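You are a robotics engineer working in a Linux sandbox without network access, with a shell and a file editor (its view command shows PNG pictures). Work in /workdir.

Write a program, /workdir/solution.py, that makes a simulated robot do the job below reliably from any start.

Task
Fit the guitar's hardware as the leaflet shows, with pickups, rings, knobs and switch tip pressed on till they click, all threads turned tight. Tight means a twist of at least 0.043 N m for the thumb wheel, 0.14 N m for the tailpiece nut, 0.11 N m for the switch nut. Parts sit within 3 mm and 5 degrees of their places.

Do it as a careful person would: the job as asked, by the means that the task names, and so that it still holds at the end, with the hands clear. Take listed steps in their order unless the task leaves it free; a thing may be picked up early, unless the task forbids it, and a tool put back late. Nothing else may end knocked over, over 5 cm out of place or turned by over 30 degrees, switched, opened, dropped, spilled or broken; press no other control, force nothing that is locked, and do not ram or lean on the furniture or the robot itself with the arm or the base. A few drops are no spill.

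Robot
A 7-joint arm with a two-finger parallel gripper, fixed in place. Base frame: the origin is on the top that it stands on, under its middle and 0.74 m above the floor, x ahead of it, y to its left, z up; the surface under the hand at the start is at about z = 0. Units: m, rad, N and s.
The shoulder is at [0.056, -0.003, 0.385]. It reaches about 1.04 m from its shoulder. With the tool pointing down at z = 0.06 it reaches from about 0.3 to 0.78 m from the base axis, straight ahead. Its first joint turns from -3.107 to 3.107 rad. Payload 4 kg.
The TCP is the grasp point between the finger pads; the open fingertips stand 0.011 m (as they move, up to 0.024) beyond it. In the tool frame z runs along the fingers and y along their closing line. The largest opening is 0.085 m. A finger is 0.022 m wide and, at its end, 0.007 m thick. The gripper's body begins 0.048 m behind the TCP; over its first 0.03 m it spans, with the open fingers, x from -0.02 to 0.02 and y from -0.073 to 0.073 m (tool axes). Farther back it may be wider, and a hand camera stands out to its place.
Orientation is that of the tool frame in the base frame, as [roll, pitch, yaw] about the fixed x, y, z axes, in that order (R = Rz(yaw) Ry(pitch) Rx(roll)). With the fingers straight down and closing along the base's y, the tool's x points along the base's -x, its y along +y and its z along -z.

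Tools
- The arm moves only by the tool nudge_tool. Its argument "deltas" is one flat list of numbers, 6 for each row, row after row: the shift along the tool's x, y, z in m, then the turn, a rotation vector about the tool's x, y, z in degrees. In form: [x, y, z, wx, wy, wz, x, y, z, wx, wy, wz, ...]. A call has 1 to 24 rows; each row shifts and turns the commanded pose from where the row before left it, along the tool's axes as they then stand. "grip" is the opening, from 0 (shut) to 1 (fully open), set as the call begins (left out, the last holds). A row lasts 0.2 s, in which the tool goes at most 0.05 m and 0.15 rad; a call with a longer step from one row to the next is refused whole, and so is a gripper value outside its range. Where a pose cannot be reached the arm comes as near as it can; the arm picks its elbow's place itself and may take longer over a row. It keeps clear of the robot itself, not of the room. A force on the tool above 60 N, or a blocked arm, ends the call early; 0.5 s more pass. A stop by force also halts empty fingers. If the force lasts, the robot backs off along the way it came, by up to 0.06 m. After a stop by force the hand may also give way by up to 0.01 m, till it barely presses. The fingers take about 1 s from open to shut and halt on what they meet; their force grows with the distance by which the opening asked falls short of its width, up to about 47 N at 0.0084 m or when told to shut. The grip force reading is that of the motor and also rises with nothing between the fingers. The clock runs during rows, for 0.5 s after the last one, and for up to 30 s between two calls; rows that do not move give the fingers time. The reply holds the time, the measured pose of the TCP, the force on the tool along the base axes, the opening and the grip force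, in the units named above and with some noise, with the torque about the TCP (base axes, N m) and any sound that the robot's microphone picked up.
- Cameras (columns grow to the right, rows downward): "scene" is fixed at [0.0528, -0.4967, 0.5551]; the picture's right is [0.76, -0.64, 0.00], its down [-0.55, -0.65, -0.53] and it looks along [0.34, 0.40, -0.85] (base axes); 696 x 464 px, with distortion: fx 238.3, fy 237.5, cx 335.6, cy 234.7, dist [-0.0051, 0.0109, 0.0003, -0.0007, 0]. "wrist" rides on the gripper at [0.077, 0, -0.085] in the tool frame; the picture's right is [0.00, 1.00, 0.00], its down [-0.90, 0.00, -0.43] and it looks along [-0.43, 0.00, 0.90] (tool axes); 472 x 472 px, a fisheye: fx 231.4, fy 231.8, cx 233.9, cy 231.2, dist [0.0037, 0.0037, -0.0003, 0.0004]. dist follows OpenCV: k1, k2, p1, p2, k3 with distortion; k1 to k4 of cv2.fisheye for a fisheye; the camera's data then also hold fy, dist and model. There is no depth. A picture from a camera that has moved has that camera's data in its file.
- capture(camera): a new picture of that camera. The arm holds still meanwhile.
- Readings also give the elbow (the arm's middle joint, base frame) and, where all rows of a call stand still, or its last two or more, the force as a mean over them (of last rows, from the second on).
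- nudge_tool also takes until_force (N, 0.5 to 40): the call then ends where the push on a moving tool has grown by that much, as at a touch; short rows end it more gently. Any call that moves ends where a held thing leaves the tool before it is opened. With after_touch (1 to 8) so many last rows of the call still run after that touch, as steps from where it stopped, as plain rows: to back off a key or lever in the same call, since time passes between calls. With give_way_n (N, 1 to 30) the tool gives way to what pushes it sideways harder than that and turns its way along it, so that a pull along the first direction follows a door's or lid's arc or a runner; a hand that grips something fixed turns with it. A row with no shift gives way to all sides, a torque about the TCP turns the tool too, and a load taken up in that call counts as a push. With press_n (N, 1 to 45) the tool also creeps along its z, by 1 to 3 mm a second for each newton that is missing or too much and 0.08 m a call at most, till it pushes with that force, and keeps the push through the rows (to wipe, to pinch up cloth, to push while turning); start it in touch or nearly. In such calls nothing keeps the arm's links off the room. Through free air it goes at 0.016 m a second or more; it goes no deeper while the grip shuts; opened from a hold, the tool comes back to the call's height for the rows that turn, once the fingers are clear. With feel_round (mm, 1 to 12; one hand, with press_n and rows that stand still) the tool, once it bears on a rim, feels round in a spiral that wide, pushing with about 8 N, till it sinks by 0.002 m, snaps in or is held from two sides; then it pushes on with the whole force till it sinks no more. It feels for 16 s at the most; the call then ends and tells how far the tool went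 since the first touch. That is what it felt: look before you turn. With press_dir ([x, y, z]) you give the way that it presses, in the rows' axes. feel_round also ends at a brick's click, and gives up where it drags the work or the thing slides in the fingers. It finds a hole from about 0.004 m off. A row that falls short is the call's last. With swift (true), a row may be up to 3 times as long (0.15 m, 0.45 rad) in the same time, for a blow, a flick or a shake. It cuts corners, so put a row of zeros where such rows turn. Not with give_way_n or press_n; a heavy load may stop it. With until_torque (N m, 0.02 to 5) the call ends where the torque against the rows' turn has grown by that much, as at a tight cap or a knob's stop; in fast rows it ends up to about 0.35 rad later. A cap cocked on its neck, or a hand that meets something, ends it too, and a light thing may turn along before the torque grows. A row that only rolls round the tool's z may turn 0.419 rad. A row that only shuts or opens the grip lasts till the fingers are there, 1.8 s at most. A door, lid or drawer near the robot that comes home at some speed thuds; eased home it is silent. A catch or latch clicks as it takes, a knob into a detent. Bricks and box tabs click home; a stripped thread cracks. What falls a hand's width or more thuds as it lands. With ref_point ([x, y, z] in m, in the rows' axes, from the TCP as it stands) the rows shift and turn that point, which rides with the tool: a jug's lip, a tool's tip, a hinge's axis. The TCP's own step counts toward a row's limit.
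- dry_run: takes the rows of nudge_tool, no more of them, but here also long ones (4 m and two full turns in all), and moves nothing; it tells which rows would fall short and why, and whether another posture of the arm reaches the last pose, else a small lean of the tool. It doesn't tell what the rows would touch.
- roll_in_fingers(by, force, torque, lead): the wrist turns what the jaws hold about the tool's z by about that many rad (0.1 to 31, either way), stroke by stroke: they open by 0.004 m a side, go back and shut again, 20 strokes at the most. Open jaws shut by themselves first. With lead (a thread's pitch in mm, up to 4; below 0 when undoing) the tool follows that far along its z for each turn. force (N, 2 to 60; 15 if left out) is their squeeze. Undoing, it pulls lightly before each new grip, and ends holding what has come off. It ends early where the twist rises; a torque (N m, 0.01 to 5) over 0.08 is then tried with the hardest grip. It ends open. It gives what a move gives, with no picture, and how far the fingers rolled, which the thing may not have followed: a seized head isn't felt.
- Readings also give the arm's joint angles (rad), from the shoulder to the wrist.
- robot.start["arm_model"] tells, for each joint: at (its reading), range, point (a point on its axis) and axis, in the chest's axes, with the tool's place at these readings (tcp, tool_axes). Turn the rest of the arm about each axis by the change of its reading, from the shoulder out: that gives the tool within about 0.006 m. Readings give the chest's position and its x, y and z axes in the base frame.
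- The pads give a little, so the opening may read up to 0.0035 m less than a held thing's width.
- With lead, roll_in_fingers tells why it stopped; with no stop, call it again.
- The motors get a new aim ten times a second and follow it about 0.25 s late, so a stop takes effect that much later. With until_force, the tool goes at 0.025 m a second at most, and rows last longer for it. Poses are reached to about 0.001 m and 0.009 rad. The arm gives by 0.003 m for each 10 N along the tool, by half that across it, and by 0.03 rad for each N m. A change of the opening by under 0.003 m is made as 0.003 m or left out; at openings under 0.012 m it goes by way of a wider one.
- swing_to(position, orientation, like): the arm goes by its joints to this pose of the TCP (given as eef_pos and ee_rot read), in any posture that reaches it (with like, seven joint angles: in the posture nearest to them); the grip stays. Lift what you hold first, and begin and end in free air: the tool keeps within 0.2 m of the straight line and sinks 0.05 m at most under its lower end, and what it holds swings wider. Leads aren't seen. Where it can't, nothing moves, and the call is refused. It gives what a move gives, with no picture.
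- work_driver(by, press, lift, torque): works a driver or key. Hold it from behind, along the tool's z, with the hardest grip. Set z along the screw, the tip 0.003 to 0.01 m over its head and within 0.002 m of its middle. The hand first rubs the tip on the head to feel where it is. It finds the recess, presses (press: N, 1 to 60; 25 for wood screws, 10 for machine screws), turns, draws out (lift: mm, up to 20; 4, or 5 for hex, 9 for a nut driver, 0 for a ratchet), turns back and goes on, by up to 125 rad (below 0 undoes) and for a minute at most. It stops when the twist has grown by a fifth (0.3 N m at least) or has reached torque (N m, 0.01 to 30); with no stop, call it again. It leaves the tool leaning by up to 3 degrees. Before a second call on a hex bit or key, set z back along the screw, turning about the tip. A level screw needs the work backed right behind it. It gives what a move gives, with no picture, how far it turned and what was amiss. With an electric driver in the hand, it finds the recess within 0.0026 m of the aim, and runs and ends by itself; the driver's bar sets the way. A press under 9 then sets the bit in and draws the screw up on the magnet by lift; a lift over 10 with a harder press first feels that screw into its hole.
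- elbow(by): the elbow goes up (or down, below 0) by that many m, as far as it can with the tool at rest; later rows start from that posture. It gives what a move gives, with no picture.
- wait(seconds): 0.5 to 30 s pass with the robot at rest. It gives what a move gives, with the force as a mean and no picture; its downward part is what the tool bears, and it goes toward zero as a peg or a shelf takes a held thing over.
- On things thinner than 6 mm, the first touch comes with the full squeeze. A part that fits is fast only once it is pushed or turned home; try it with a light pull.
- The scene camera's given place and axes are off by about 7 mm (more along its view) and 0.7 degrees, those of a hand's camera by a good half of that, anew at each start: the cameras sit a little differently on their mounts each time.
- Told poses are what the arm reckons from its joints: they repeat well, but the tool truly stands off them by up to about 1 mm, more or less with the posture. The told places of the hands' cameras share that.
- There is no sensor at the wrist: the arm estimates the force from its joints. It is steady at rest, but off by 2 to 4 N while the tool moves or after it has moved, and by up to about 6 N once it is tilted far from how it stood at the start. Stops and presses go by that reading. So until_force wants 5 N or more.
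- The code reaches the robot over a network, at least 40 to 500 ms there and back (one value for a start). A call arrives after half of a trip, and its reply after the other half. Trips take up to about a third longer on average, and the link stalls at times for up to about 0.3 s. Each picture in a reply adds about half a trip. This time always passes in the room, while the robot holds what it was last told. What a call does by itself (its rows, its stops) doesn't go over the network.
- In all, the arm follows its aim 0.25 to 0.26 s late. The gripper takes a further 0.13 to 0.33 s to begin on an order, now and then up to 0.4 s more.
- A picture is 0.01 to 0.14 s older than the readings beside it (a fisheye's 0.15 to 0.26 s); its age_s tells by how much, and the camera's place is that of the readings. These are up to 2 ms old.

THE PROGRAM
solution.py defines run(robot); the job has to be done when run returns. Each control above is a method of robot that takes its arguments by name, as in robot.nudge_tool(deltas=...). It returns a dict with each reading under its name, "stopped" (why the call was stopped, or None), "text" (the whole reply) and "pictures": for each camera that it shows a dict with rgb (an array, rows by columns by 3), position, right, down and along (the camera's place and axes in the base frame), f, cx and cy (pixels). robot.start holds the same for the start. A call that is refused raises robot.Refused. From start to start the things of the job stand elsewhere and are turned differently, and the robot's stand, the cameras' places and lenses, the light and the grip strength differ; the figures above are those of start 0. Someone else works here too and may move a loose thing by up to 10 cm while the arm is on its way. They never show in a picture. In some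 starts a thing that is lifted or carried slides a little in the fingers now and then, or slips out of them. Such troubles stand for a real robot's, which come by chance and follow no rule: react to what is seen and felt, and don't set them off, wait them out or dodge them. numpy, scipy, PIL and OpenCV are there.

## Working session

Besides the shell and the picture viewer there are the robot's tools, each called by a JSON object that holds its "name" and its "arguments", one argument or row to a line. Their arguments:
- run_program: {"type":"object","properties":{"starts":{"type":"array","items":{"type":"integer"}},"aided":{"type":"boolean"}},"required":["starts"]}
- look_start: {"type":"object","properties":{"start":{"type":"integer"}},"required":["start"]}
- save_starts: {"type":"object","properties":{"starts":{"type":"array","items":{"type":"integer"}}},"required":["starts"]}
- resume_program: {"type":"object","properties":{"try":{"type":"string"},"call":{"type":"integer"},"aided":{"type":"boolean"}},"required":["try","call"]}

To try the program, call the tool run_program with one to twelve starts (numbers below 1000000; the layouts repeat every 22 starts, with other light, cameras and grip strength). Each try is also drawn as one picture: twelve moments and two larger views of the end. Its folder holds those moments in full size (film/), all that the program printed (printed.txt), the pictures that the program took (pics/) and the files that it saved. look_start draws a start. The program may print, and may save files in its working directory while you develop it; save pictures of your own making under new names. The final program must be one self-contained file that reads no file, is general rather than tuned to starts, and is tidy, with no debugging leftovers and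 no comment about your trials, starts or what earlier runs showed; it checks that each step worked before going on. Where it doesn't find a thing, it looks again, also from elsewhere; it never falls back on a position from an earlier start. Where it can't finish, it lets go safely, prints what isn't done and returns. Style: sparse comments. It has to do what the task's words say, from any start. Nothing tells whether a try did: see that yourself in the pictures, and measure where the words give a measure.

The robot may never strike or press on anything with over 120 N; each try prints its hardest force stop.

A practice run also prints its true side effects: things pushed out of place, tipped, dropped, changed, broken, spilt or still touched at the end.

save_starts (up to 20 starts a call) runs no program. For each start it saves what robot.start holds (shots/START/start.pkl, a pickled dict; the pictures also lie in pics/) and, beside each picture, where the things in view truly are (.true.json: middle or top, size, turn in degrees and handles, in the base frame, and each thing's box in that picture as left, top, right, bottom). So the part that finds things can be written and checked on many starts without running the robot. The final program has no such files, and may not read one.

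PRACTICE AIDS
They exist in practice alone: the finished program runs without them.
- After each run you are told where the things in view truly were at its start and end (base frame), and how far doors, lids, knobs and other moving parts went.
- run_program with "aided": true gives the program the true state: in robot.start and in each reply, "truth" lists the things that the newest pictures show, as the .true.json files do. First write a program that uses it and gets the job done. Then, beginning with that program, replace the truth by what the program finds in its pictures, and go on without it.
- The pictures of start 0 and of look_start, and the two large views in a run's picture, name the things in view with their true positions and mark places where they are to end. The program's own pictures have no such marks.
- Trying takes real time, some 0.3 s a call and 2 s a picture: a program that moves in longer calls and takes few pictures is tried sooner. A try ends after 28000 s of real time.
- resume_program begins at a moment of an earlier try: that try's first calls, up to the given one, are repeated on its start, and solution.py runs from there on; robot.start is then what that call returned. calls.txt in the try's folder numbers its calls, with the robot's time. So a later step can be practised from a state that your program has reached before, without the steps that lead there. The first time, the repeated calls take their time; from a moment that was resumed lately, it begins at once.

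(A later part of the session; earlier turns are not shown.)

```bash
cd /workdir && cat src/g_vision.py
```

```text
# How the parts look: hue, lightness range, (inset, height) of their rims, and the marks
# (x, y, width, length) on their tops and undersides.
Look = namedtuple("Look", "hue light rims marks bores", defaults=((), ()))
GREY, CHROME, CREAM = (0.005, 0.01), (-0.005, 0.0), (0.02, 0.05)
GOLD, ORANGE, WOOD = (0.1, 0.22), (0.22, 0.09), (0.11, 0.08)
POLES = [(x, y, 5, 5) for x in (-9, 9) for y in np.arange(-2.5, 3) * 10.25]
SADDLES, SADDLES_HUE = [(0, 0, 5.5, 59)], (0.06, 0.13)


def holes(diameter, *places):
    return [(0, y, diameter, diameter) for y in places or (0,)]


LOOKS = {
    WHEEL: Look(GOLD, (30, 255), [(0.5, 0), (0.5, 6.3)], holes(5.3), holes(5.3)),
    TAILPIECE: Look(GREY, (10, 90), [(0, 0), (0, 12)], holes(7.3, -41, 41), holes(7.3, -41, 41)),
    CAP: Look(CHROME, (50, 255), [(0.2, 0), (0.8, 8), (2.7, 11.5)], (), holes(6.5)),
    BRIDGE: Look(GREY, (50, 255), [(0.3, 0), (0, 9.3)], holes(6.6, -37, 37) + SADDLES, holes(6.6, -37, 37)),
    SILVER_PICKUP: Look(GREY, (55, 255), [(0.5, 0), (0.5, 26)], POLES),
    BLACK_PICKUP: Look(GREY, (5, 70), [(0.5, 0), (0.5, 26)], POLES),
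    RING: Look(CREAM, (50, 255), [(0, 0), (0, 8)], [(0, 0, 39, 71)], [(0, 0, 39, 71)]),
    PLATE: Look(CREAM, (60, 255), [(0, 0), (0, 4)], holes(12.5), holes(12.5)),
    SWITCH_NUT: Look(GREY, (40, 255), [(0.3, 0), (0.3, 8)], holes(12.4), holes(12.4)),
    TIP: Look(ORANGE, (30, 200), [(0, 0), (0, 13), (2.3, 19)], (), holes(4.5)),
    GOLD_KNOB: Look(GOLD, (30, 255), [(0.5, 0), (1.2, 15.6)], (), holes(6.5)),
    BLACK_KNOB: Look(GREY, (5, 70), [(0.5, 0), (1.2, 15.6)], (), holes(6.5)),
    RAIL: Look(WOOD, (40, 200), [(0, 0), (0, 8)]),
}


def polygon(width, length, z, count=24):
    if width != length:
        return np.c_[rectangle(width, length), np.full(4, z)]
    return vec(*(at_height(heading(2 * PI * i / count) * width / 2, z) for i in range(count)))


@lru_cache(None)
def wire_model(kind):
    """Points on a part's edges, each with its tangent and the normals of the two faces that meet there.

    A tangent's length is its weight, and a part's long edges weigh no more than its short ones."""
    (width, length, height), look, rows = kind.size, LOOKS[kind], []

    def add(starts, ends, ones, others):
        for start, end, one, other in zip(*np.broadcast_arrays(starts, ends, ones, others)):
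            count = math.ceil(np.linalg.norm(end - start) / 4.8)
            tangent = (end - start) / count * [1, width / length, 1]
            rows.extend((start + (end - start) * (i + 0.5) / count, tangent, one, other) for i in range(count))

    rims = [polygon(width - 2 * inset, length - 2 * inset, z - height / 2) for inset, z in look.rims]
    faces = [np.cross(np.roll(low, -1, 0) - low, high - low) for low, high in zip(rims, rims[1:])]
    faces = [-UP] + [face / np.linalg.norm(face, axis=1, keepdims=True) for face in faces] + [UP]
    for rim, below, above in zip(rims, faces, faces[1:]):
        add(rim, np.roll(rim, -1, 0), below, above)
    for low, high, face in zip(rims, rims[1:], faces[1:]):
        add(low, high, face, np.roll(face, 1, 0))
    for marks, rim, normal in ((look.marks, rims[-1], UP), (look.bores, rims[0], -UP)):
        for x, y, *size in marks:
            mark = polygon(*size, rim[0, 2], 12) + [x, y, 0]
            add(mark, np.roll(mark, -1, 0), normal, normal)
    return np.array(rows).transpose(1, 0, 2)


def visible_edges(part, view, solids):
    """The edge points that a view shows, the edges' directions in it, and their weights."""
    points, tangents, ones, others = wire_model(part.kind) @ part.axes.T
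    sight = view.place - part.centre - points
    sight /= np.linalg.norm(sight, axis=1, keepdims=True)
    one, other, bend = (ones * sight).sum(1), (others * sight).sum(1), (ones * others).sum(1)
    inner = (np.minimum(one, other) > 0.15) * np.where(bend > 0.999, 1, 0.5 * (bend < 0.93))
    weights = np.where(one * other < 0, 1, inner)
    points, tangents, weights = points[weights > 0], tangents[weights > 0], weights[weights > 0]
    pixels = view.pixels(points + part.centre)
    run = (view.pixels(points + part.centre + tangents) - pixels) @ [1, 1j]
    shown = view.shows(pixels) & ~hidden(solids, view.place, points + part.centre)
    weights = weights * np.abs(run) / (weights * np.abs(run)).sum()
    return points[shown], -np.exp(-2j * np.angle(run[shown])), weights[shown]


def blanked(view, parts, solids):
    """The view without the edges of these parts."""
    view, mask = copy(view), np.ones((*view.rgb.shape[:2], 1), np.float32)
    for part in parts:
        radius = round(1 + 2 * view.focal[0] / np.linalg.norm(view.place - part.centre))
        for pixel in view.pixels(part.centre + visible_edges(part, view, solids)[0]):
            cv2.circle(mask, pixel.round().astype(int).tolist(), radius, 0, -1)
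    view.edges = [field * mask for field in view.edges]
    return view


def align(part, views, solids, spread, rounds=9):
    """Moves a part's model onto the edges in the views. Returns it with how well it fits as its score."""
    random, part, spread = np.random.default_rng(0), replace(part), vec(*spread)
    for step in range(rounds):
        if step % 3 == 0:
            models = [(view, *visible_edges(part, view, solids), part.axes) for view in views]
        tries = random.normal(size=(90, 6)) * spread * (np.arange(90) > 0)[:, None]
        scores, total = np.zeros(len(tries)), 0.25
        for view, points, directions, weights, axes in models:
            if len(points):
                points = points @ axes @ part.axes.T
                moved = part.centre + points + tries[:, None, :3] + np.cross(tries[:, None, 3:], points)
                field = view.sample(view.pixels(moved), view.edges[step >= rounds // 3]) @ [1, 1j]
                scores += (field * directions).real @ weights
                total += weights.sum()
        best = tries[np.argsort(-scores)[:9]]
        mean = np.linspace(0.2, 0.0222, 9) @ best
        part.centre, part.axes = part.centre + mean[:3], rotation(mean[3:]) @ part.axes
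        spread, part.score = 0.4 * spread + 0.6 * best.std(0), scores.max() / total
    return part


def hue_of(rgb):
    return -np.diff(rgb, axis=-1) / (rgb.sum(-1, keepdims=True) + 15)


def part_colours(part, views, solids):
    """The part's median colour in each view, taken just inside its edges."""
    points, tangents, ones, others = wire_model(part.kind)
    outer = (ones * others).sum(1) < 0.9
    points = np.vstack([(points + 2 * np.cross(normals, tangents) * sign / np.linalg.norm(tangents, axis=1)[:, None])[outer]
                        for normals, sign in ((ones, -1), (others, 1))]) @ part.axes.T + part.centre
    normals, colours = np.vstack([ones[outer], others[outer]]) @ part.axes.T, []
    for view in views:
        sight, pixels = view.place - points, view.pixels(points)
        seen = ((normals * sight).sum(1) > 0.3 * np.linalg.norm(sight, axis=1)) & view.shows(pixels)
        seen &= ~hidden(solids, view.place, points)
        if seen.sum() > 4:
            colours.append(np.median(view.sample(pixels[None, seen])[0], 0))
    return np.array(colours).reshape(-1, 3)


def colour_match(part, views, solids):
    """From 0 to 1, how well the colours suit the kind. Glare in a view or two does not count."""
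    look, colours = LOOKS[part.kind], part_colours(part, views, solids)
    if not len(colours):
        return 0.0
    hue_gap = np.quantile(np.linalg.norm(hue_of(colours) - look.hue, axis=1), 0.3)
    light = np.quantile(colours.mean(1), 0.35)
    light_gap = math.log(np.clip(light, *look.light) / (light + 1e-3))
    match = math.exp(-(hue_gap / (0.06 + 0.25 * math.hypot(*look.hue))) ** 2 - (light_gap / 0.5) ** 2)
    return match * (saddle_match(part, views) if part.kind is BRIDGE else 1)


def saddle_match(part, views):
    """Over 1 if gold is seen where the bridge shows its saddles, and under 1 if not."""
    saddles = part.centre + vec(*((0, y, 5) for _, y, _, _ in POLES[:6])) @ part.axes.T
    gold = []
    for view in views:
        sight, pixels = view.place - part.centre, view.pixels(saddles)
        if part.axes[:, 2] @ sight > -0.1 * np.linalg.norm(sight):
            gold += list((hue_of(view.sample(pixels[None])[0]).sum(1) > 0.12)[view.shows(pixels)])
    return 0.7 + 0.6 * np.mean(gold) if gold else 1.0


def read_poles(part, views):
    """The pickup as its upper face shows it. Poles are brighter than a black cover and darker than a silver one."""
    axes, contrasts = part.axes if part.tilt < PI / 2 else part.axes @ FLIP, [0.0]
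    poles = vec(*((x, y, 13) for x, y, _, _ in POLES))
    for view in views:
        on, off = (view.pixels(part.centre + points @ axes.T) for points in (poles, poles * [0.45, 1, 1]))
        light = view.sample(np.stack([on, off])).sum(2) + 9
        contrasts += list(np.log(light[0] / light[1])[view.shows(on)])
    contrast = np.mean(contrasts)
    if part.tumbled and abs(contrast) < 0.09:
        return replace(part, axes=axes @ FLIP)
    return replace(part, axes=axes, kind=BLACK_PICKUP if contrast > 0 else SILVER_PICKUP)


def resting(kind, tumbled):
    """The ways that a part can lie on a level, as axes."""
    step = min(7 / kind.size[1], 0.35)
    rolls = [0.0, PI] if tumbled and not kind.two_faced else [0.0]
    ways = list(product([0.0] if kind.round else np.arange(0, PI, step), rolls))
    if kind is TIP or (tumbled and kind.size[2] > kind.size[0] / 4):
        ways += [(yaw, PI / 2) for yaw in np.arange(0, 2 * PI, step)]
    return [spin(yaw) @ rotation([0, roll, 0]) for yaw, roll in ways]


def leaning(axes):
    return [rotation(tilt * heading(side)) @ axes for tilt in (0.25, 0.52) for side in np.arange(12) * PI / 6]


def rolls(part):
    """The part on each of its long sides, with its length where it is."""
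    along = part.axes[:, 1]
    across = np.cross(along, UP if abs(along[2]) < 0.9 else part.axes[:, 2])
    across /= np.linalg.norm(across)
    for roll in np.arange(4) * PI / 2:
        rolled = replace(part, axes=np.c_[across, along, np.cross(across, along)] @ rotation([0, roll, 0]))
        rolled.centre = part.centre + (rolled.extent(UP) - part.extent(UP)) * UP
        yield rolled


def sweep(kind, turns, feet, views, solids):
    """A part for each of these turns, on the one of these points where it fits best."""
    parts, middle = [], feet.mean(0)
    for axes in turns:
        part, scores, total = Part(kind, middle, axes), np.zeros(len(feet)), 0.25
        rise = part.extent(UP) * UP
        part.centre = middle + rise
        for view in views:
            points, directions, weights = visible_edges(part, view, solids)
            if len(points):
                offsets = view.pixels(part.centre + points) - view.pixels(part.centre)
                field = view.sample(view.pixels(feet + rise)[:, None] + offsets, view.edges[0])
                scores += field.reshape(len(feet), -1) @ np.float32((weights * directions.conj()).view(float))
                total += weights.sum()
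        parts.append(Part(kind, feet[scores.argmax()] + rise, axes, scores.max() / total))
    return best_first(parts)


def recognise(guess, views, room):
    """The part of the guess's kind that best explains the views near it."""
    kind, solids, supports = guess.kind, room.screens(), room.supports(guess.centre)
    may_lean = guess.tumbled or (kind in (WHEEL, PLATE, SWITCH_NUT) and RAIL.size[2] in supports)
    starts = []
    if may_lean or kind is TIP:
        turns, heights = resting(kind, guess.tumbled), supports
        if guess.tumbled:
            turns += leaning(guess.axes)
            heights = np.arange(guess.centre[2] + 3, max(-2, guess.centre[2] - 16 - max(kind.size) / 4), -3)
        elif may_lean:
            turns += leaning(np.eye(3))
            heights = supports + [z + 3 for z in supports]
        feet = np.vstack([grid(guess.centre, 7.5, 1.5, z).reshape(-1, 3) for z in heights])
        starts = sweep(kind, turns, feet, views, solids)[:5]
    level = [guess.settled(z) for z in supports]
    level += [part.settled(min(supports, key=lambda z: abs(z - part.bottom))) for part in starts]
    fits = [align(part, views, solids, (2.5, 2.5, 0, 0, 0, 0 if kind.round and part.flat else 3 / max(kind.size)))
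            for part in level]
    for start in starts if may_lean else ():
        part = align(start, views, solids, (1, 1, 1, *[2.5 / max(kind.size)] * 3))
        part.score *= 0.92
        fits.append(part.settled(part.bottom) if part.flat else part)
    part = max(fits, key=lambda part: part.score * (1 if part.tilt < 1 or kind is TIP else 0.92))
    if kind is BRIDGE and guess.tumbled:
        part = max((align(rolled, views, solids, (1.5, 1.5, 0.5, 0, 0, 0.01)) for rolled in rolls(part)),
                   key=lambda part: part.score * saddle_match(part, views))
    if kind.two_faced and part.axes[:, 2] @ guess.axes[:, 2] < 0:
        part.axes = part.axes @ FLIP
    part.tumbled = guess.tumbled
    if kind in (SILVER_PICKUP, BLACK_PICKUP) and abs(part.axes[2, 2]) > 0.6:
        part = read_poles(part, views)
    return replace(part, score=part.score * colour_match(part, views, solids))


def nearest_views(views, point, solids, count=5):
    views = [view for view in views if view.shows(view.pixels(point))]
    return sorted(views, key=lambda view: np.linalg.norm(view.place - point) ** 2 / view.place[2]
                  + 400 * hidden(solids, view.place, point[None])[0])[:count]


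def layer(views, solids, points):
    """The edges and hues that the views agree on at a level grid of points."""
    edges, hues, count = 0, 0, 0.3
    for view in views:
        rgb, shown = view.plan(points)
        coarse = points[2::5, 2::5].reshape(-1, 3)
        near = np.linalg.norm(coarse - view.place, axis=1) < 1.65 * view.place[2]
        near[near] = ~hidden(solids, view.place, coarse[near])
        near = cv2.resize(np.float32(near).reshape(points[2::5, 2::5].shape[:2]), shown.shape[::-1])
        weight = cv2.erode(near * shown, np.ones((3, 3)))[..., None]
        edges, hues, count = edges + weight * edge_field(rgb), hues + weight * hue_of(rgb), count + weight
    return edges / count, hues / count


def rim_scores(kind, yaw, edges, step):
    """How well the edges of a part's top match at each place of a layer."""
    points, tangents, _, others = wire_model(kind) @ spin(yaw).T
    half = math.ceil(math.hypot(*kind.size[:2]) / 2 / step) + 2
    kernel, top = np.zeros((2 * half + 1,) * 2, complex), others[:, 2] > 0.99
    run = tangents[top] @ [1, 1j, 0]
    for share in (-0.33, 0, 0.33):
        columns, rows = np.round((points[top] + share * tangents[top])[:, :2] / step + half).astype(int).T
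        np.add.at(kernel, (rows, columns), -run ** 2 / np.abs(run) / np.abs(run).sum() / 3)
    return sum(cv2.filter2D(edges[..., i], -1, part, borderType=cv2.BORDER_CONSTANT)
               for i, part in enumerate((kernel.real, kernel.imag)))


def guesses(kind, layers):
    """The likeliest places and yaws of a kind; a layer is (points, yaw, step, edges, hues)."""
    found = []
    for points, turn, step, edges, hues in layers:
        yaws = [0.0] if kind.round else np.arange(0, PI, 7 / kind.size[1])
        best, best_yaw = np.full(edges.shape[:2], -1.0), np.zeros(edges.shape[:2])
        for yaw in yaws:
            scores = rim_scores(kind, yaw, edges, step)
            best_yaw[scores > best] = yaw
            best = np.maximum(best, scores)
        if kind.round or kind is BRIDGE:
            hue, radius = (SADDLES_HUE, 1.5) if kind is BRIDGE else (LOOKS[kind].hue, kind.size[0] / 2 - 3)
            band = cv2.circle(np.zeros((25, 25)), (12, 12), round(radius / step), 1)
            gap = np.linalg.norm(cv2.filter2D(hues, -1, band / band.sum()) - hue, axis=2)
            best = (best + 0.2 * (kind is TIP)) * np.exp(-(gap / (0.06 + 0.4 * math.hypot(*hue))) ** 2)
        peaks = (best == cv2.dilate(best, np.ones((9, 9)))) & (best > 0.1)
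        found += [Part(kind, place, spin(turn + yaw), score)
                  for place, yaw, score in zip(points[peaks], best_yaw[peaks], best[peaks])]
    return distinct(best_first(found)[:60])


def clash(one, other):
    """Whether two parts claim the same place."""
    if one.kind is not other.kind and any(part.tumbled and not part.flat for part in (one, other)):
        return np.linalg.norm(one.centre - other.centre) < 10
    return any(gaps(a.centre[None], np.array([b.solid()]))[0, 0] < max(min(a.kind.size[:2]) / 2 - 12, -2.5)
               for a, b in ((one, other), (other, one)))


def distinct(parts, known=()):
    """The parts that clash with none before them and with no known one."""
    kept = list(known)
    for part in parts:
        if not any(clash(part, other) for other in kept):
            kept.append(part)
    return kept[len(known):]


def best_first(parts):
    return sorted(parts, key=lambda part: -part.score)


def find_parts(views, room, kinds, box):
    """The parts of each kind that may stand on the table, within a box of the table's frame."""
    solids, step, pose, heights = room.screens(), 1.6, room.frame, vec(7, 14, 23)
    x, y = np.meshgrid(*(np.arange(*ends, step) for ends in box))
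    grids = [placed(pose, np.dstack([x, y, np.full_like(x, z)])) for z in heights]
    layers = [(points, pose[2], step, *layer(views, solids, points)) for points in grids]
    for kind in kinds:
        own = [layers[np.argmin(np.abs(heights - kind.size[2]))]]
        found = [guess for guess in guesses(kind, layers if kind.round else own) if room.supports(guess.centre)[0] < 20]
        yield from (recognise(guess, nearest_views(views, guess.centre, solids), room)
                    for guess in found[:10 if kind.round else 6])


def find_stray(views, room, kind, box, tumbled):
    """Where a part may have got to within a box of the table's frame, on the table or on anything else."""
    solids, found = room.screens(), []
    known = [part for part in room.loose if part.score > 0.4] + room.fitted_parts()
    views = [blanked(view, known, solids) for view in views]
    for x, y in product(*(np.arange(low + 20, high, 40) for low, high in box)):
        middle = room.place(x, y)
        levels = {z for corner in rectangle(30, 30) for z in room.supports(room.place(*(corner + (x, y))))}
        for z in {8 * (z // 8): z for z in sorted(levels, reverse=True)}.values():
            near = nearest_views(views, at_height(middle, z + 8), solids, 4)
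            feet = placed(room.frame, grid((x, y), 20, 2.0, z).reshape(-1, 3))
            for part in distinct(sweep(kind, resting(kind, tumbled), feet, near, solids[:0])[:8])[:2]:
                found.append(replace(part, score=part.score * colour_match(part, near, solids)))
    found = distinct(best_first(found)[:40], [doubt for doubt in room.doubts if doubt.kind is kind])
    return [recognise(replace(guess, tumbled=tumbled), nearest_views(views, guess.centre, solids), room)
            for guess in found[:8]]


def measure(guess, views, room):
    """What close views show near a guess: a part of its kind or of a similar one, or None."""
    similar = WHEEL, CAP, SWITCH_NUT, GOLD_KNOB, BLACK_KNOB
    views = [blanked(view, room.fitted_parts(), room.screens()) for view in views]
    part = best_first(recognise(replace(guess, kind=kind), views, room)
                      for kind in (similar if guess.kind in similar else [guess.kind]))[0]
    return part if part.score > 0.27 else None


def find_stand_ups(views, pose):
    """The solids of the leaflet and the plan, by their white feet beyond the guitar's mat."""
    depth, length, height = STAND_UP
    x, y = np.meshgrid(np.arange(170, 330, 1.5), np.arange(-680, 680, 5.0))
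    steps = []
    for view in views:
        rgb, shown = view.plan(placed(pose, np.dstack([x, y, 0 * x])))
        light = np.log(rgb.mean(2) + 10)
        steps.append(np.ma.array(cv2.Sobel(light, -1, 1, 0, ksize=1), mask=~shown))
    steps, feet = np.clip(np.ma.median(np.ma.stack(steps), 0).filled(0), 0, 0.2), []
    for slope in np.arange(-0.2, 0.2, 0.005):
        line = np.zeros((length // 5, 61), np.float32)
        line[np.arange(len(line)), np.round(30 + slope * np.linspace(-0.5, 0.5, len(line)) * length / 1.5).astype(int)] = 1
        match = cv2.filter2D(steps, -1, line / len(line), borderType=cv2.BORDER_CONSTANT)
        feet += zip(match.max(1), x[0, match.argmax(1)], y[:, 0], np.full(len(y), -slope))
    solids, taken = [], []
    for score, foot_x, foot_y, yaw in sorted(feet, reverse=True):
        if score > 0.08 and all(abs(foot_y - other) > 0.9 * length for other in taken):
            taken.append(foot_y)
            middle = placed(pose, vec(foot_x, foot_y, 0) + depth / 2 * heading(yaw))
            solids.append(prism(middle, pose[2] + yaw, (depth, length + 20), height, run=depth / height))
    return solids[:2]
```

```bash
cd /workdir && cat src/h_pilot.py src/i_scout.py
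```

```text
CARRY = 125.0


def both_ways(*values):
    return [0.0] + [sign * value for value in values for sign in (1, -1)]


class Pilot(Arm):
    """Chooses poses and ways that keep the hand clear of the room."""

    def __init__(self, robot):
        super().__init__(robot)
        self.room, self.load, self.shunned = Room(self.chain.shoulder), None, []

    def inward(self, point):
        return bearing(self.chain.shoulder - point)

    def effort(self, tcp, axes):
        """How awkward a pose is, with the way up from it."""
        _, azimuth, _, roll, lean = self.chain.polar(tcp, axes)
        near, far = sorted(self.chain.span(at_height(tcp, z), axes) for z in (tcp[2], max(tcp[2], CARRY)))
        if near < 252 or far > 705 or abs(roll) > 2.85 or azimuth > 2:
            return math.inf
        failures = sum(apart(tcp, place) < 15 and angle_between(axes, turn) < 0.2 for place, turn in self.shunned)
        cramped = max(0, 262 - near, far - 690) / 20 + 5 * max(0, azimuth - 1.35)
        return 5 * abs(lean) + 0.15 * roll ** 2 + cramped + 1.5 * failures

    def easiest(self, poses, opening, solids, least=1.5):
        """The cost of the easiest pose that is in reach and clear, and that pose or None."""
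        best = math.inf, None
        for effort, pose in sorted(((self.effort(*pose), pose) for pose in poses), key=first):
            if effort >= best[0]:
                break
            room = clearance(solids, *pose, opening)
            cost = effort + (max(0, 10 - room) / 5) ** 2
            if room >= least and cost < best[0] and all(
                    self.chain.posture(at_height(pose[0], z), pose[1]) is not None
                    for z in {pose[0][2], max(pose[0][2], CARRY)}):
                best = cost, pose
        return best

    def route(self, tcp, axes):
        """Poses with their postures that lead from over the hand to over a goal."""
        solids = self.room.solids()
        for detour, height, split in product((False, True), (CARRY, 160, 230, 310), (1, 3)):
            ends = [(at_height(place, max(place[2], height)), turn) for place, turn in (self.aim, (tcp, axes))]
            stops, poses = [self.chain.polar(*end) for end in ends], ends[:1]
            if detour:
                stops[1:1] = [vec(330, *stop[1:4], 0) for stop in stops]
            for start, end in zip(stops, stops[1:]):
                legs = split * (1 + int(np.abs(end - start)[[1, 3]].max() / 1.7))
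                poses += [self.chain.from_polar(*state) for state in np.linspace(start, end, legs + 1)[1:]]
            poses[-1] = ends[1]
            postures = [self.chain.posture(*pose) for pose in poses]
            if poses[0][0][2] < self.aim[0][2] + 10 or postures[0] is None:
                postures[0] = self.joints
            if any(posture is None for posture in postures):
                continue
            way = [joints for a, b in zip(postures, postures[1:]) for joints in np.linspace(a, b, 4 + 20 // split)]
            if all(clearance(solids, *self.chain.forward(joints)[:2], self.opening, self.load) > 5
                   for joints in way[1:]):
                return poses, postures
        raise Refusal("there is no clear way")

    def travel(self, tcp, axes):
        """Goes up, across and gently down. A pose that it does not get to is shunned from then on."""
        self.shunned.append((tcp, axes))
        poses, postures = self.route(tcp, axes)
        if poses[0][0][2] > self.aim[0][2] + 2:
            self.move(poses[0][0], step=20)
        for pose, posture in zip(poses[1:], postures[1:]):
            self.swing(*pose, posture)
        if tcp[2] < self.aim[0][2] - 1 and not self.move(tcp, step=10, until_force=12):
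            raise Trouble("something is in the hand's way")
        self.shunned.pop()

    def look_from(self, eye, target, yaws=None):
        """A view of the target with the camera at the eye, or None if there is none to be had."""
        poses = []
        for yaw, lean in product(yaws or self.inward(eye) + vec(*both_ways(0.5, 1, 1.5, 2, 2.5)),
                                 both_ways(0.12, 0.25, 0.4, 0.55)):
            axes = pointing(yaw, lean)
            x, y, z = axes.T @ (target - eye)
            if -0.25 < math.atan2(-x, z) < 0.33 and abs(y) < 0.9 * z:
                poses.append((eye - axes @ CAMERA, axes))
        _, pose = self.easiest([pose for pose in poses if pose[0][2] > 58], self.opening, self.room.solids(), 9)
        if pose is None:
            return None
        try:
            self.travel(*pose)
        except Refusal:
            return None
        return self.look()

    def look_round(self, target, count, distances, slopes):
        """Views of the target from several sides."""
        solids, views = self.room.screens(), []
        eyes = [(i + j, target + distance * (math.sin(slope) * heading(side) + math.cos(slope) * UP))
                for (i, distance), (j, slope) in product(enumerate(distances), enumerate(slopes))
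                for side in self.inward(target) + PI / 2 + np.arange(12) * PI / 6]
        eyes = [(rank + 100 * hidden(solids, eye, target[None])[0], eye) for rank, eye in eyes]

        def cost(option):
            return option[0] + sum(4 * max(0, math.cos(bearing(option[1] - target) - bearing(view.place - target)) + 0.5)
                                   for view in views)

        while eyes and len(views) < count:
            eyes.sort(key=cost)
            views += filter(None, [self.look_from(eyes.pop(0)[1], target)])
        return views
# The part of the table round the guitar that is searched, in the table's frame.
AREA = (-400, 300), (-600, 560)


class Scout(Pilot):
    """Finds the guitar and the parts."""

    astray = None  # a part that is not where it was thought to be

    def find_guitar(self):
        views = []
        for azimuths in ((-0.7, 0, 0.7), (1.2, 0.35, -0.35, -1.2)):
            for azimuth in azimuths:
                self.travel(at_height(self.chain.shoulder + 250 * heading(azimuth), 380), pointing(azimuth + PI))
                views.append(self.look())
            gains = white_balance(views)
            self.gains = self.gains * gains
            for view in views:
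                view.rgb *= gains
            pose = spot_guitar(views)
            if pose is not None:
                return pose, views
        raise Trouble("the guitar was not found")

    def calibrate(self):
        """Finds the guitar, and from its cavities how the camera sits on the hand."""
        pose, views = self.find_guitar()
        room = self.room
        guitar = room.guitar = Guitar(pose)
        room.frame = pose
        room.walls = [prism(room.place(0, AREA[1][0] - 530), pose[2], (3000, 1000), 2000)]
        room.stand_ups = [prism(room.place(172 + 500, 0), pose[2], (1000, 3000), 2000, run=STAND_UP[0] / STAND_UP[2])]
        close = []
        for turn, x, y in ((PI, 80, 48), (PI / 2, 40, 25), (0.5, -15, 60), (-PI / 2, 40, 95)):
            for z in (300, 205):
                close += filter(None, [self.look_from(guitar.place(x, y, z), guitar.place(x, y),
                                                      [pose[2] + turn + extra for extra in both_ways(0.3, 0.6)])])
        if len(close) < 4 or guitar.fit(close, self.mount, (16, 8, 4, 2)) < 0.5:
            raise Trouble("the guitar's cavities were not seen well")
        for view in views:
            view.remount(self.mount)
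        guitar.trace_edge(close + views)
        room.frame = guitar.pose

    def register(self):
        """Measures the guitar's pose anew."""
        guitar = self.room.guitar
        self.grip(85)
        for least in (0.65, 0.5):
            views = list(filter(None, (self.look_from(guitar.place(x, y, 290), guitar.place(x, y))
                                       for x, y in ((50, 10), (0, 110), (50, 210)))))
            if guitar.fit(views, reaches=(25, 12, 5, 2)) > least:
                return
            guitar.pose = self.find_guitar()[0]
        raise Trouble("the guitar's edges were not seen well")

    def check_guitar(self, job):
        """Makes sure where the job's place is. Returns whether it was thought to be there."""
        guitar = self.room.guitar
        pose, place = guitar.pose, guitar.place(job.x, job.y)
        self.grip(85)
        view = self.look_from(guitar.place(45, 90, 300), guitar.place(45, 90))
        if view and guitar.fit([view], reaches=(5, 2)) > 0.5 and apart(guitar.place(job.x, job.y), place) < 1.3:
            guitar.pose = pose
        else:
            self.register()
        return apart(guitar.place(job.x, job.y), place) < 2.5

    def survey(self, shift=0.0, missing=None):
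        """Looks over the whole area, and under the neck, and notes what lies there."""
        self.grip(85)
        room, place, rows = self.room, self.room.place, np.arange(-520 + shift, 520, 165)
        shots = [((x - shift / 2, y, 310), (x, y, 0))
                 for x, way in ((125, -1), (-85, 1), (-280, -1)) for y in rows[::way]]
        shots += [((x, y + shift / 2, 170), (0, y, 0)) for x, y in ((-150, -400), (-150, -200), (130, -200), (130, -400))]
        views = list(filter(None, (self.look_from(place(*eye), place(*target)) for eye, target in shots)))
        if not views:
            raise Trouble("the table could not be looked over")
        stand_ups = find_stand_ups(views, room.frame)
        if len(stand_ups) == 2:
            room.stand_ups = stand_ups
        if room.rail is None:
            room.rail = next((rail for rail in best_first(find_parts(views, room, [RAIL], AREA)) if rail.score > 0.25), None)
        kinds = dict.fromkeys(BLACK_PICKUP if job.kind is SILVER_PICKUP else job.kind
                              for job in JOBS if job not in room.fitted)
        room.doubts = []
        self.note(replace(part, tumbled=part.kind is missing) for part in find_parts(views, room, kinds, AREA))
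        if missing:
            self.note(replace(part, tumbled=True) for part in find_stray(views, room, missing, AREA, True))

    def search(self):
        """Looks round the place where a part went astray."""
        self.grip(85)
        room, lost = self.room, self.astray
        target = at_height(lost.centre, room.supports(lost.centre)[-1] + 15)
        views = self.look_round(target, 4, (270, 330, 400), (0.3, 0.5, 0.15))
        box = [(middle - 140, middle + 140) for middle in unplaced(room.frame, target)[:2]]
        found = find_stray(views, room, lost.kind, box, lost.tumbled)
        if lost.bottom < 1 and lost not in room.doubts:
            found.append(recognise(lost, views, room))
        self.note(replace(part, tumbled=lost.tumbled or apart(part.centre, target) < 15) for part in found)
        self.astray = None

    def note(self, found):
        """Keeps the parts that are sure, and as many likely ones as are still wanted."""
        room = self.room
        wanted = [job.kind for job in JOBS if job not in room.fitted]
        found = [part for part in found if part.score > 0.17 and not room.is_lookalike(part)
                 and not any(part.kind is doubt.kind and clash(part, doubt) for doubt in room.doubts)]
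        parts, room.loose = best_first(found + room.loose), []
        for part in parts:
            if part.kind in wanted and distinct([part], room.loose):
                wanted.remove(part.kind)
                room.loose.append(part)
        room.loose += distinct([part for part in parts if part.score > 0.4 and part.bottom < 30], room.loose)

    def inspect(self, guess):
        """Measures a part from close by. Returns it, or None if it is not there."""
        self.grip(85)
        room = self.room
        views = self.look_round(guess.centre, 3 + guess.tumbled, (175, 215, 270), (0.33, 0.55, 0.8))
        part = measure(guess, views, room)
        room.loose.remove(guess)
        if part and part.kind is guess.kind and not room.is_lookalike(part):
            part.score = 1.0
            room.loose = distinct([part] + room.loose)
            return part
        room.doubts.append(guess)
        self.note(filter(None, [part]))
        self.astray = guess
        return None
```

```bash
cd /workdir && sed -n 1,260p src/j_fitter.py
```

```text
LEANS = both_ways(0.04, 0.1, 0.18, 0.27, 0.36, 0.45)
STEEP_LEANS = [0.55, -0.55, 0.65, -0.65, 0.75, -0.75, -0.87, -1.0]
REST = -0.012  # the guitar's turn while it is worked on
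TURNS = -np.arange(0.06, 0.28, 0.03), np.arange(0.12, 0.28, 0.03)
Take = namedtuple("Take", "pose grasp opening lift shift")


class Carrier(Scout):
    """Takes parts, sets them down, and turns the guitar where its neck covers them."""

    held = grasp = None

    def read(self, reply, keep_aim=False):
        super().read(reply, keep_aim)
        self.check_hold()

    def holds(self, width, slack=0.0):
        return self.squeeze > 5 and -4.5 - slack < self.opening - width < 2.5 + slack

    def check_hold(self):
        if self.held and not self.holds(self.grasp.width, 0 if self.held.upright else 2):
            self.astray = replace(self.held, centre=self.tcp + self.axes @ self.grasp.offset,
                                  axes=self.axes @ self.grasp.turn, tumbled=True)
            self.held = self.load = None
            raise Trouble(f"the {self.astray.kind.name} left the fingers")

    def takes(self, part, odd=False, without=None):
        """Ways to take a part with their costs, one for each way that it can sit in the fingers."""
        kind, solids = part.kind, self.room.solids(without or part)
        heights = sorted({kind.hold, max(kind.hold, 1.5)}) if part.upright else [1.5]
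        for extra, ways, point, width, gripped in handles(part, odd):
            lift, shift = way_out(gripped, solids)
            if shift is None:
                continue
            for lean in LEANS + (STEEP_LEANS if odd or not part.upright else []):
                for height, spare in product(heights, (11, 6)):
                    opening = min(85, 2 * part.extent(ways[0]) + spare)
                    poses = [grip_pose(point, pointing(bearing(way) - PI / 2, lean), width, part.bottom + height)
                             for way in ways]
                    cost, pose = self.easiest(poses, opening, solids)
                    if pose is not None:
                        cost += extra + (spare < 11) + np.linalg.norm(shift) / 12
                        yield cost, Take(pose, Grasp.of(gripped, *pose, width), opening, lift, shift)
                        break

    def seating(self, job, grasp):
        """The cost of bringing a part in this grasp to its place, and the tool's pose there or None."""
        kind = job.kind
        yaws = np.arange(24) * PI / 12 if kind.round else (PI / 2, -PI / 2)
        poses = [grasp.pose(seated(job, self.room.guitar, kind.engaged, yaw)) for yaw in yaws]
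        poses = [pose for pose in poses if abs(pose[1][2, 1]) < 0.05 and pose[1][2, 2] < -0.6]
        return self.easiest(poses, grasp.width + 6, self.room.solids())

    def direct_take(self, part, job):
        """The best way to take the part that also suits its place, or None."""
        best = math.inf, None
        if part.upright or (part.kind.round and abs(part.axes[2, 2]) < 0.1):
            for cost, take in self.takes(part):
                if cost < best[0]:
                    best = min(best, (cost + self.seating(job, take.grasp)[0], take), key=first)
        return best[1]

    def any_take(self, part, without=None):
        """The best way to take the part so as to set it down again, or None."""
        return min(((cost + set_downs(part.kind, take.grasp)[0][0], take)
                    for cost, take in self.takes(part, True, without)), key=first, default=(0, None))[1]

    def pick(self, part, take):
        tcp, axes = take.pose
        over = tcp + (2 * part.extent(UP) + 5) * UP
        self.grip(take.opening)
        self.travel(over, axes)
        self.settle(over, axes)
        self.room.loose.remove(part)
        self.astray = part
        self.shunned.append(take.pose)
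        if not self.lower(tcp[2] + 2, 3) and self.tcp[2] > tcp[2] + 3:
            raise Trouble(f"the fingers did not pass the {part.kind.name}")
        self.settle(tcp, axes)
        self.grip(take.grasp.width - part.kind.squeeze)
        if not self.holds(take.grasp.width, 0 if part.upright else 2):
            raise Trouble(f"the fingers missed the {part.kind.name}")
        self.held, self.grasp, self.astray = part, take.grasp, None
        self.load = np.c_[Part(part.kind, *take.grasp[:2]).corners(), np.full(27, 2)]
        self.move(self.aim[0] + take.lift * UP, step=6)
        if take.shift.any() and not self.move(self.aim[0] + take.shift, step=4, until_force=10):
            raise Trouble(f"something is in the {part.kind.name}'s way")
        self.shunned.pop()

    def release(self, spare=6):
        self.held = self.load = None
        self.grip(self.grasp.width + spare)
        self.lift(35)

    def free_spots(self, solids):
        """Places on the bare table with room round them, the handiest first."""
        (left, right), (front, back) = AREA
        spots = vec(*(self.room.place(x, y) for x, y in
                      product(range(left + 50, right - 50, 20), range(front + 50, back - 50, 20))))
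        room = gaps(spots, solids).min(1) - max(self.held.kind.size) / 2
        radius = np.linalg.norm((spots - self.chain.shoulder)[:, :2], axis=1)
        cost = np.abs(radius - 450) + np.maximum(0, 250 - spots[:, 0]) * (spots[:, 1] > 0)
        cost += 0.5 * np.linalg.norm(spots - self.tcp, axis=1) - 4 * np.minimum(room, 60)
        return spots[np.argsort(cost)][room[np.argsort(cost)] > 22]

    def put_down(self, job=None):
        """Sets the held part on the table as upright as it can, if possible where it suits the job."""
        kind, solids, home = self.held.kind, self.room.solids(), self.room.turned(0)
        spots, options = self.free_spots(np.vstack([solids, home.neck()]))[:60:10], []
        for _, lean, height in set_downs(kind, self.grasp):
            for spot, turn in product(spots, both_ways(0.5, 1, 1.5, 2, 2.5)):
                part = Part(kind, spot + height * UP, pointing(self.inward(spot) + turn, lean) @ self.grasp.turn)
                cost, pose = self.easiest([self.grasp.pose(part)], self.grasp.width + 10, solids, 6)
                if pose is not None:
                    options.append((cost, pose, replace(part.settled(0), tumbled=self.held.tumbled or part.tilt > 0.1)))
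            if options:
                break
        else:
            raise Trouble(f"there is no room to set the {kind.name} down")
        options.sort(key=first)
        _, (tcp, axes), part = next((option for option in options if job and self.direct_take(option[2], job)), options[0])
        self.travel(tcp + 25 * UP, axes)
        self.lower(tcp[2] - 0.5)
        self.room.loose.append(part)
        self.release(10)

    def push_neck(self, turn):
        """Eases the neck aside with a finger on either side of it."""
        guitar, neck = self.room.guitar, self.room.neck()
        pivot, goal = guitar.place(0, PIVOT), self.room.turned(guitar.pose[2] + turn - self.room.frame[2])
        solids = np.array([solid for solid in self.room.solids() if tuple(solid) not in neck[:-1]])

        def turned(tcp, axes):
            return pivot + spin(turn) @ (tcp - pivot), spin(turn) @ axes

        # A grip near the body takes it along most, which undoes its drift to one side.
        drift = unplaced(self.room.frame, pivot)[0] - 4
        for y in (-220, -270, -320, -370, -420)[::1 if drift * turn < 0 else -1]:
            poses = [grip_pose(guitar.place(0, y, 48), pointing(guitar.pose[2] + side, lean), 56, 36)
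                     for side, lean in product((PI / 2, -PI / 2), both_ways(0.1))]
            _, pose = self.easiest([pose for pose in poses if self.easiest([turned(*pose)], 66, solids)[1]], 66, solids)
            if pose is not None:
                break
        else:
            raise Trouble("the neck is out of reach")
        self.grip(66)
        self.travel(pose[0] + 35 * UP, pose[1])
        if self.lower(pose[0][2], 4):
            self.grip(38)
            self.move(*turned(*pose), step=3, rest=2, slack=30)
            self.aim = self.tcp, self.axes
            self.grip(66)
            guitar.pose = goal.guitar.pose
        self.lift(50)
        self.register()

    def turn_guitar(self, turn=REST):
        """Turns the guitar by this much from how it lay at first."""
        for _ in range(5):
            lack = wrap(self.room.frame[2] + turn - self.room.guitar.pose[2])
            if abs(lack) < 0.015:
                return
            self.push_neck(np.clip(lack + math.copysign(0.012, lack), -0.4, 0.4))

    def free_turns(self, turns):
        """Those of the turns to one side that the things round the guitar leave room for."""
        return list(takewhile(lambda turn: not self.room.turned(turn).is_crowded(), turns))

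    def uncover(self, part):
        """Turns the guitar just so far that the fingers can get at a part beside it. Returns whether it did."""
        room, best = self.room, (math.inf, None)
        if part.bottom > 20:
            return False
        for turn in [REST] + self.free_turns(TURNS[0]) + self.free_turns(TURNS[1]):
            self.room = room.turned(turn)
            cost = min((cost for cost, _ in self.takes(part, True)), default=math.inf)
            best = min(best, (cost + 8 * abs(turn), turn), key=first)
        self.room = room
        if best[1] is None or abs(room.frame[2] + best[1] - room.guitar.pose[2]) < 0.02:
            return False
        self.turn_guitar(best[1])
        return True

    def slides(self, part):
        """The level shifts that a part has room for, those that end with most room round it first."""
        solids, top, solid = self.room.solids(part), part.centre[2] + part.extent(UP), vec(*part.solid())
        walls = solids[(solids[:, 7] > part.bottom + 2) & (solids[:, 6] < top)]
        outline, options = placed(solid, polygon(*2 * solid[3:5], top)), []
        for distance, side in product((8, 16, 28, 45, 70), np.arange(16) * PI / 8):
            shift = distance * heading(side)
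            room = [gaps(outline + share * shift, walls).min() for share in np.linspace(0, 1, 10)]
            if min(room) > min(room[0], 1) - 0.5:
                around = np.sort(gaps((part.centre + shift)[None], solids[solids[:, 7] > part.bottom + 5])[0])
                options.append((distance / 10 - np.minimum(around[:3], 45) @ [1, 0.5, 0.25], shift))
        return [shift for _, shift in sorted(options, key=first)]

    def way_to_drag(self, part):
        """A pose with the shut fingertips on the part, and a shift after which it can be taken; or None."""
        solids, top = self.room.solids(part), part.centre[2] + part.extent(UP)
        inset = 0.95 if part.kind is RING else 0.55
        spots = [at_height(part.centre + inset * (corner - part.centre), top)
                 for corner in part.corners() if corner[2] > top - 2.5]
        poses = [(spot - axes @ vec(PAD * np.sign(lean), 0, overhang(0)), axes)
                 for spot, lean in product(spots, both_ways(0.18, 0.4, -0.65))
                 for axes in (pointing(self.room.guitar.pose[2] + yaw, lean) for yaw in np.arange(8) * PI / 4)]
        poses = [pose for pose in poses if self.effort(*pose) < math.inf and clearance(solids, *pose, 0) > 1.5]
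        for shift in self.slides(part)[:30]:
            _, pose = self.easiest([(tcp, axes) for tcp, axes in poses if self.effort(tcp + shift, axes) < math.inf and all(
                clearance(solids, tcp + share * shift, axes, 0) > 1.5 for share in (1, 0.6, 0.3))], 0, solids)
            if pose is not None and self.any_take(replace(part, centre=part.centre + shift), part):
                return *pose, shift
        return None

    def drag(self, part):
        """Slides a part into the open. Returns whether it tried."""
        way = self.way_to_drag(part)
        if way:
            tcp, axes, shift = way
            self.grip(0)
            self.travel(tcp + 20 * UP, axes)
            self.settle(tcp + 20 * UP, axes)
            self.shunned.append((tcp, axes))
            if not self.lower(tcp[2] - 4) and self.tcp[2] < tcp[2] + 3:
                self.send(self.rows(self.tcp + shift, self.axes, 3.5)[0], press_n=8, press_dir=(-self.axes[2]).tolist())
                part.centre = part.centre + shift
            self.lift(40)
        return bool(way)

    def candidates(self, kind, passed):
        """Yields the parts of a kind that were not passed over, and looks farther afield when there is none."""
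        for shift, turns in ((None, ()), (80, ()), (0, TURNS[0][:5]), (80, TURNS[1][:3]), (40, ())):
            if shift is not None:
                self.turn_guitar([REST, *self.free_turns(turns)][-1])
                self.room.loose = [part for part in self.room.loose if part not in passed]
                self.survey(shift, kind)
            for _ in range(10):
                if self.astray:
                    self.search()
                parts = [part for part in self.room.loose if part.kind is kind and part not in passed]
                if not parts:
                    break
                yield min(parts, key=lambda part: (part.tumbled and part.bottom < 30, apart(part.centre, self.tcp)))

    def fetch(self, job):
        passed = []
        for part in self.candidates(job.kind, passed):
            if self.any_take(part) is None:
                self.uncover(part)
            part = self.inspect(part)
            if part is None:
                continue
            failures = sum(apart(tcp, part.centre) < 15 + part.kind.size[1] / 2 for tcp, _ in self.shunned)
            if failures % 3 == 2 and self.drag(part):
                continue
            take = self.direct_take(part, job)
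            if take:
                return self.pick(part, take)
            take = self.any_take(part)
            if take:
                self.pick(part, take)
```

```bash
cd /workdir && sed -n 261,500p src/j_fitter.py
```

```text
                self.put_down(job)
                self.turn_guitar()
            elif not (self.uncover(part) or self.drag(part)):
                passed.append(part)
        raise Impasse(f"no {job.kind.name} could be taken")


class Fitter(Carrier):
    """Fits the parts in the leaflet's order."""

    placed = None  # the part that is thought to lie on the job's place

    def put_on(self, job):
        kind = job.kind
        _, pose = self.seating(job, self.grasp)
        if pose is None:
            raise Trouble(f"the {kind.name}'s place is out of reach")
        (tcp, axes), solids = pose, self.room.solids()
        zero = tcp[2] - kind.engaged
        goal = next((height for height in np.arange(kind.rest, kind.engaged, 0.5) if
                     clearance(solids, at_height(tcp, zero + height), axes, self.grasp.width + 6) > 1), kind.engaged)
        self.placed, self.clicked = self.held, False
        self.travel(at_height(tcp, zero + 42), axes)
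        over = zero + (30 if kind is PLATE else kind.catch + 3)
        if self.lower(over, 4):
            self.settle(at_height(tcp, over), axes)
        for reach in (3, 6, None):
            self.lower(zero + goal - (1.5 if goal == kind.rest else 0))
            if self.tcp[2] < zero + goal + 1.3 or reach is None:
                break
            self.push(8, feel_round=reach)
        if self.tcp[2] > zero + kind.engaged + (3 if kind.thread else 1.3):
            raise Trouble(f"the {kind.name} did not go on")
        self.release()

    def touch(self, job, height):
        """Feels for the job's part from over this height. Returns that of its underside, or None."""
        kind = job.kind
        top = self.room.guitar.place(job.x, job.y, TOP + kind.home + kind.size[2])
        yaws = np.arange(24) * PI / 12 if kind.round else (PI / 2, -PI / 2) if kind is RING else (0, PI, PI / 2, -PI / 2)
        poses = [(top - axes @ vec(PAD * np.sign(lean), 0, overhang(kind.straddle)), axes)
                 for lean in LEANS for axes in (pointing(self.room.guitar.pose[2] + yaw, lean) for yaw in yaws)]
        _, pose = self.easiest(poses, kind.straddle, self.room.solids(), 0.5)
        if pose is None:
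            raise Trouble(f"the {kind.name}'s place is out of reach")
        (tcp, axes), zero = pose, pose[0][2] - kind.home
        self.grip(kind.straddle)
        self.travel(at_height(tcp, zero + max(height + 12, 32 - kind.size[2])), axes)
        if self.lower(zero + height + 4, 4):
            self.settle(at_height(tcp, zero + height + 4), axes)
            self.lower(tcp[2] - 4.5)
        return self.tcp[2] - zero if self.tcp[2] > tcp[2] - 2.7 else None

    def press(self):
        """Presses on from a touch until the part clicks."""
        for force in (15, 25, 35, 45):
            if not self.clicked:
                self.push(force)
        for _ in range(3):
            if not self.clicked and self.force[2] < 53:
                self.send([[*(-self.axes[2] / 1000), 0, 0, 0], self.STILL])

    def reach_nut(self, job, yaws, leans):
        """Sets the open fingers round a nut at the first yaw, leaning so that they can pass all of them."""
        nut, solids = seated(job, self.room.guitar, job.kind.home), self.room.solids()
        width = job.kind.size[0]
        for lean in leans:
            poses = [grip_pose(nut.centre, pointing(self.inward(nut.centre) + yaw, lean), width,
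                               nut.bottom + job.kind.hold) for yaw in yaws]
            if all(self.easiest([pose], width + 9, solids)[1] for pose in poses):
                tcp, axes = poses[0]
                self.grip(width + 9)
                self.travel(tcp + 30 * UP, axes)
                if not self.lower(tcp[2] + 2, 4):
                    raise Trouble(f"the fingers did not pass the {job.kind.name}")
                return self.settle(tcp, axes)
        raise Trouble(f"the {job.kind.name} is out of reach")

    def run_down(self, job, angle):
        """Turns a nut in strokes round its own axis, which also a leaning hand can do."""
        width, stroke, rows = job.kind.size[0], 2.1, 15
        self.reach_nut(job, (stroke / 2, 0, -stroke / 2), (0, 0.18, 0.27, 0.36))
        centre = seated(job, self.room.guitar, job.kind.home).centre
        point = (self.axes.T @ (centre - self.tcp) / 1000).tolist()
        turn = np.degrees(-self.axes[2] * stroke / rows)
        start = self.tcp, self.axes
        for _ in range(math.ceil(angle / stroke)):
            self.send([self.STILL] + [[0, 0, 0, *turn]] * rows, grip=(width - 9) / 85, ref_point=point)
            if self.stopped or not self.holds(width):
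                raise Trouble(f"the {job.kind.name} could not be turned")
            self.send([self.STILL] + [[0, 0, 0, *-turn]] * rows, grip=(width + 9) / 85, ref_point=point)
            if not self.is_at(*start, 2.5):
                raise Trouble("the hand lost its place")
        self.lift(30)

    def screw(self, job, height):
        """Turns a nut until it sinks no more. Returns its height."""
        kind = job.kind
        for _ in range(6):
            self.lift(10)
            before = height
            self.run_down(job, max(6, kind.thread * (height - kind.home) / (kind.rest - kind.home)))
            height = self.touch(job, before)
            if height is None or before - height < 0.35:
                break
        return height

    def tighten(self, job):
        """Turns a nut that is down until the wrist feels its twist. Returns whether it did."""
        for yaw in (0, 0.5, -0.4, 0.9, 0.25, -0.8):
            self.lift(10)
            self.reach_nut(job, (yaw, yaw - 0.5), (0, 0.04, 0.1, 0.18, 0.27, 0.36))
            self.call("roll_in_fingers", by=0.5, torque=job.kind.twist, lead=0.8)
            tight = "twist" in self.text
            self.grip(job.kind.size[0] + 9)
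            if tight:
                return True
        return False

    def fasten(self, job):
        """Makes a part that was put on fast, and checks that it is home."""
        kind = job.kind
        self.astray = replace(seated(job, self.room.guitar, kind.rest), tumbled=True)
        height = self.touch(job, kind.catch)
        if height is not None and kind.rest + 1.5 < height < kind.catch + 3 and not kind.thread:
            self.push(12)
            self.lift(10)
            height = self.touch(job, height)
        if height is None or height > kind.rest + 3:
            self.lift(30)
            if self.check_guitar(job):
                self.placed = None
            raise Trouble(f"the {kind.name} is not on its place")
        if kind.thread:
            height = self.screw(job, height)
        elif kind.clicks:
            self.press()
            self.lift(20)
            height = self.touch(job, height)
        if height is None or abs(height - kind.home) > 1.8 or (kind.clicks and not self.clicked):
            raise Trouble(f"the {kind.name} is not home")
        if kind.thread and not self.tighten(job):
            if kind.two_faced and self.placed.tumbled:
                self.take_off(job)
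            raise Trouble(f"the {kind.name} is not tight")
        self.astray = None
        self.lift(30)

    def take_off(self, job):
        """Takes off a nut that fell and now finds no thread, as it is on upside down."""
        nut = seated(job, self.room.guitar, job.kind.home)
        nut.axes, nut.tumbled = nut.axes @ FLIP, True
        self.room.loose.append(nut)
        self.placed = self.astray = None
        take = self.any_take(nut)
        if take:
            self.pick(nut, take)

    def doubt_place(self, job):
        """Looks whether a part that may be on the job's place is clearly somewhere else."""
        known, seat = list(self.room.loose), seated(job, self.room.guitar, job.kind.rest)
        self.search()
        for part in distinct(self.room.loose, known):
            distance, skew = apart(part.centre, seat.centre), abs(part.axes[:, 0] @ seat.axes[:, 1])
            if part.score > 0.42 and not (distance < 3 and part.upright and (part.kind.round or skew < 0.06)):
                self.placed = None
            elif distance < 60:
                self.room.loose.remove(part)

    def fit(self, job):
        self.check_guitar(job)
        if self.placed and self.astray:
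            self.doubt_place(job)
        if self.placed is None:
            self.fetch(job)
            self.put_on(job)
            self.check_guitar(job)
        self.turn_guitar()
        self.fasten(job)
        self.placed = None
        self.room.fitted.append(job)
        self.note([])
        self.room.guitar.cavities = [y for y in self.room.guitar.cavities if (0, y) != job[1:]]

    def free_hand(self):
        if not self.held:
            self.grip(self.opening + 8)
        self.lift(40)
        if self.held:
            self.placed = None
            self.put_down()

    def insist(self, step, *arguments):
        """Does a step, and after a trouble frees the hand and does it again."""
        for attempt in range(10):
            try:
                if attempt:
                    self.free_hand()
                return step(*arguments)
            except Impasse:
                raise
            except Trouble as trouble:
                print(f"Trying again: {trouble}")
        raise Impasse("a step failed every time")

    def work(self):
        self.insist(self.calibrate)
        self.insist(self.survey)
        for job in JOBS:
            self.insist(self.fit, job)

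    def withdraw(self):
        self.free_hand()
        if self.room.guitar:
            self.turn_guitar()
        self.travel(at_height(self.chain.shoulder + 270 * heading(-0.7), 340), pointing(PI - 0.7))
        self.grip(85)


def run(robot):
    fitter = Fitter(robot)
    for step in (fitter.work, lambda: fitter.insist(fitter.withdraw)):
        try:
            step()
        except Trouble as trouble:
            print(f"Stopped: {trouble}")
    missing = [job.kind.name for job in JOBS if job not in fitter.room.fitted]
    print(f"Not done: {', '.join(missing)}" if missing else "All the hardware is fitted.")
```

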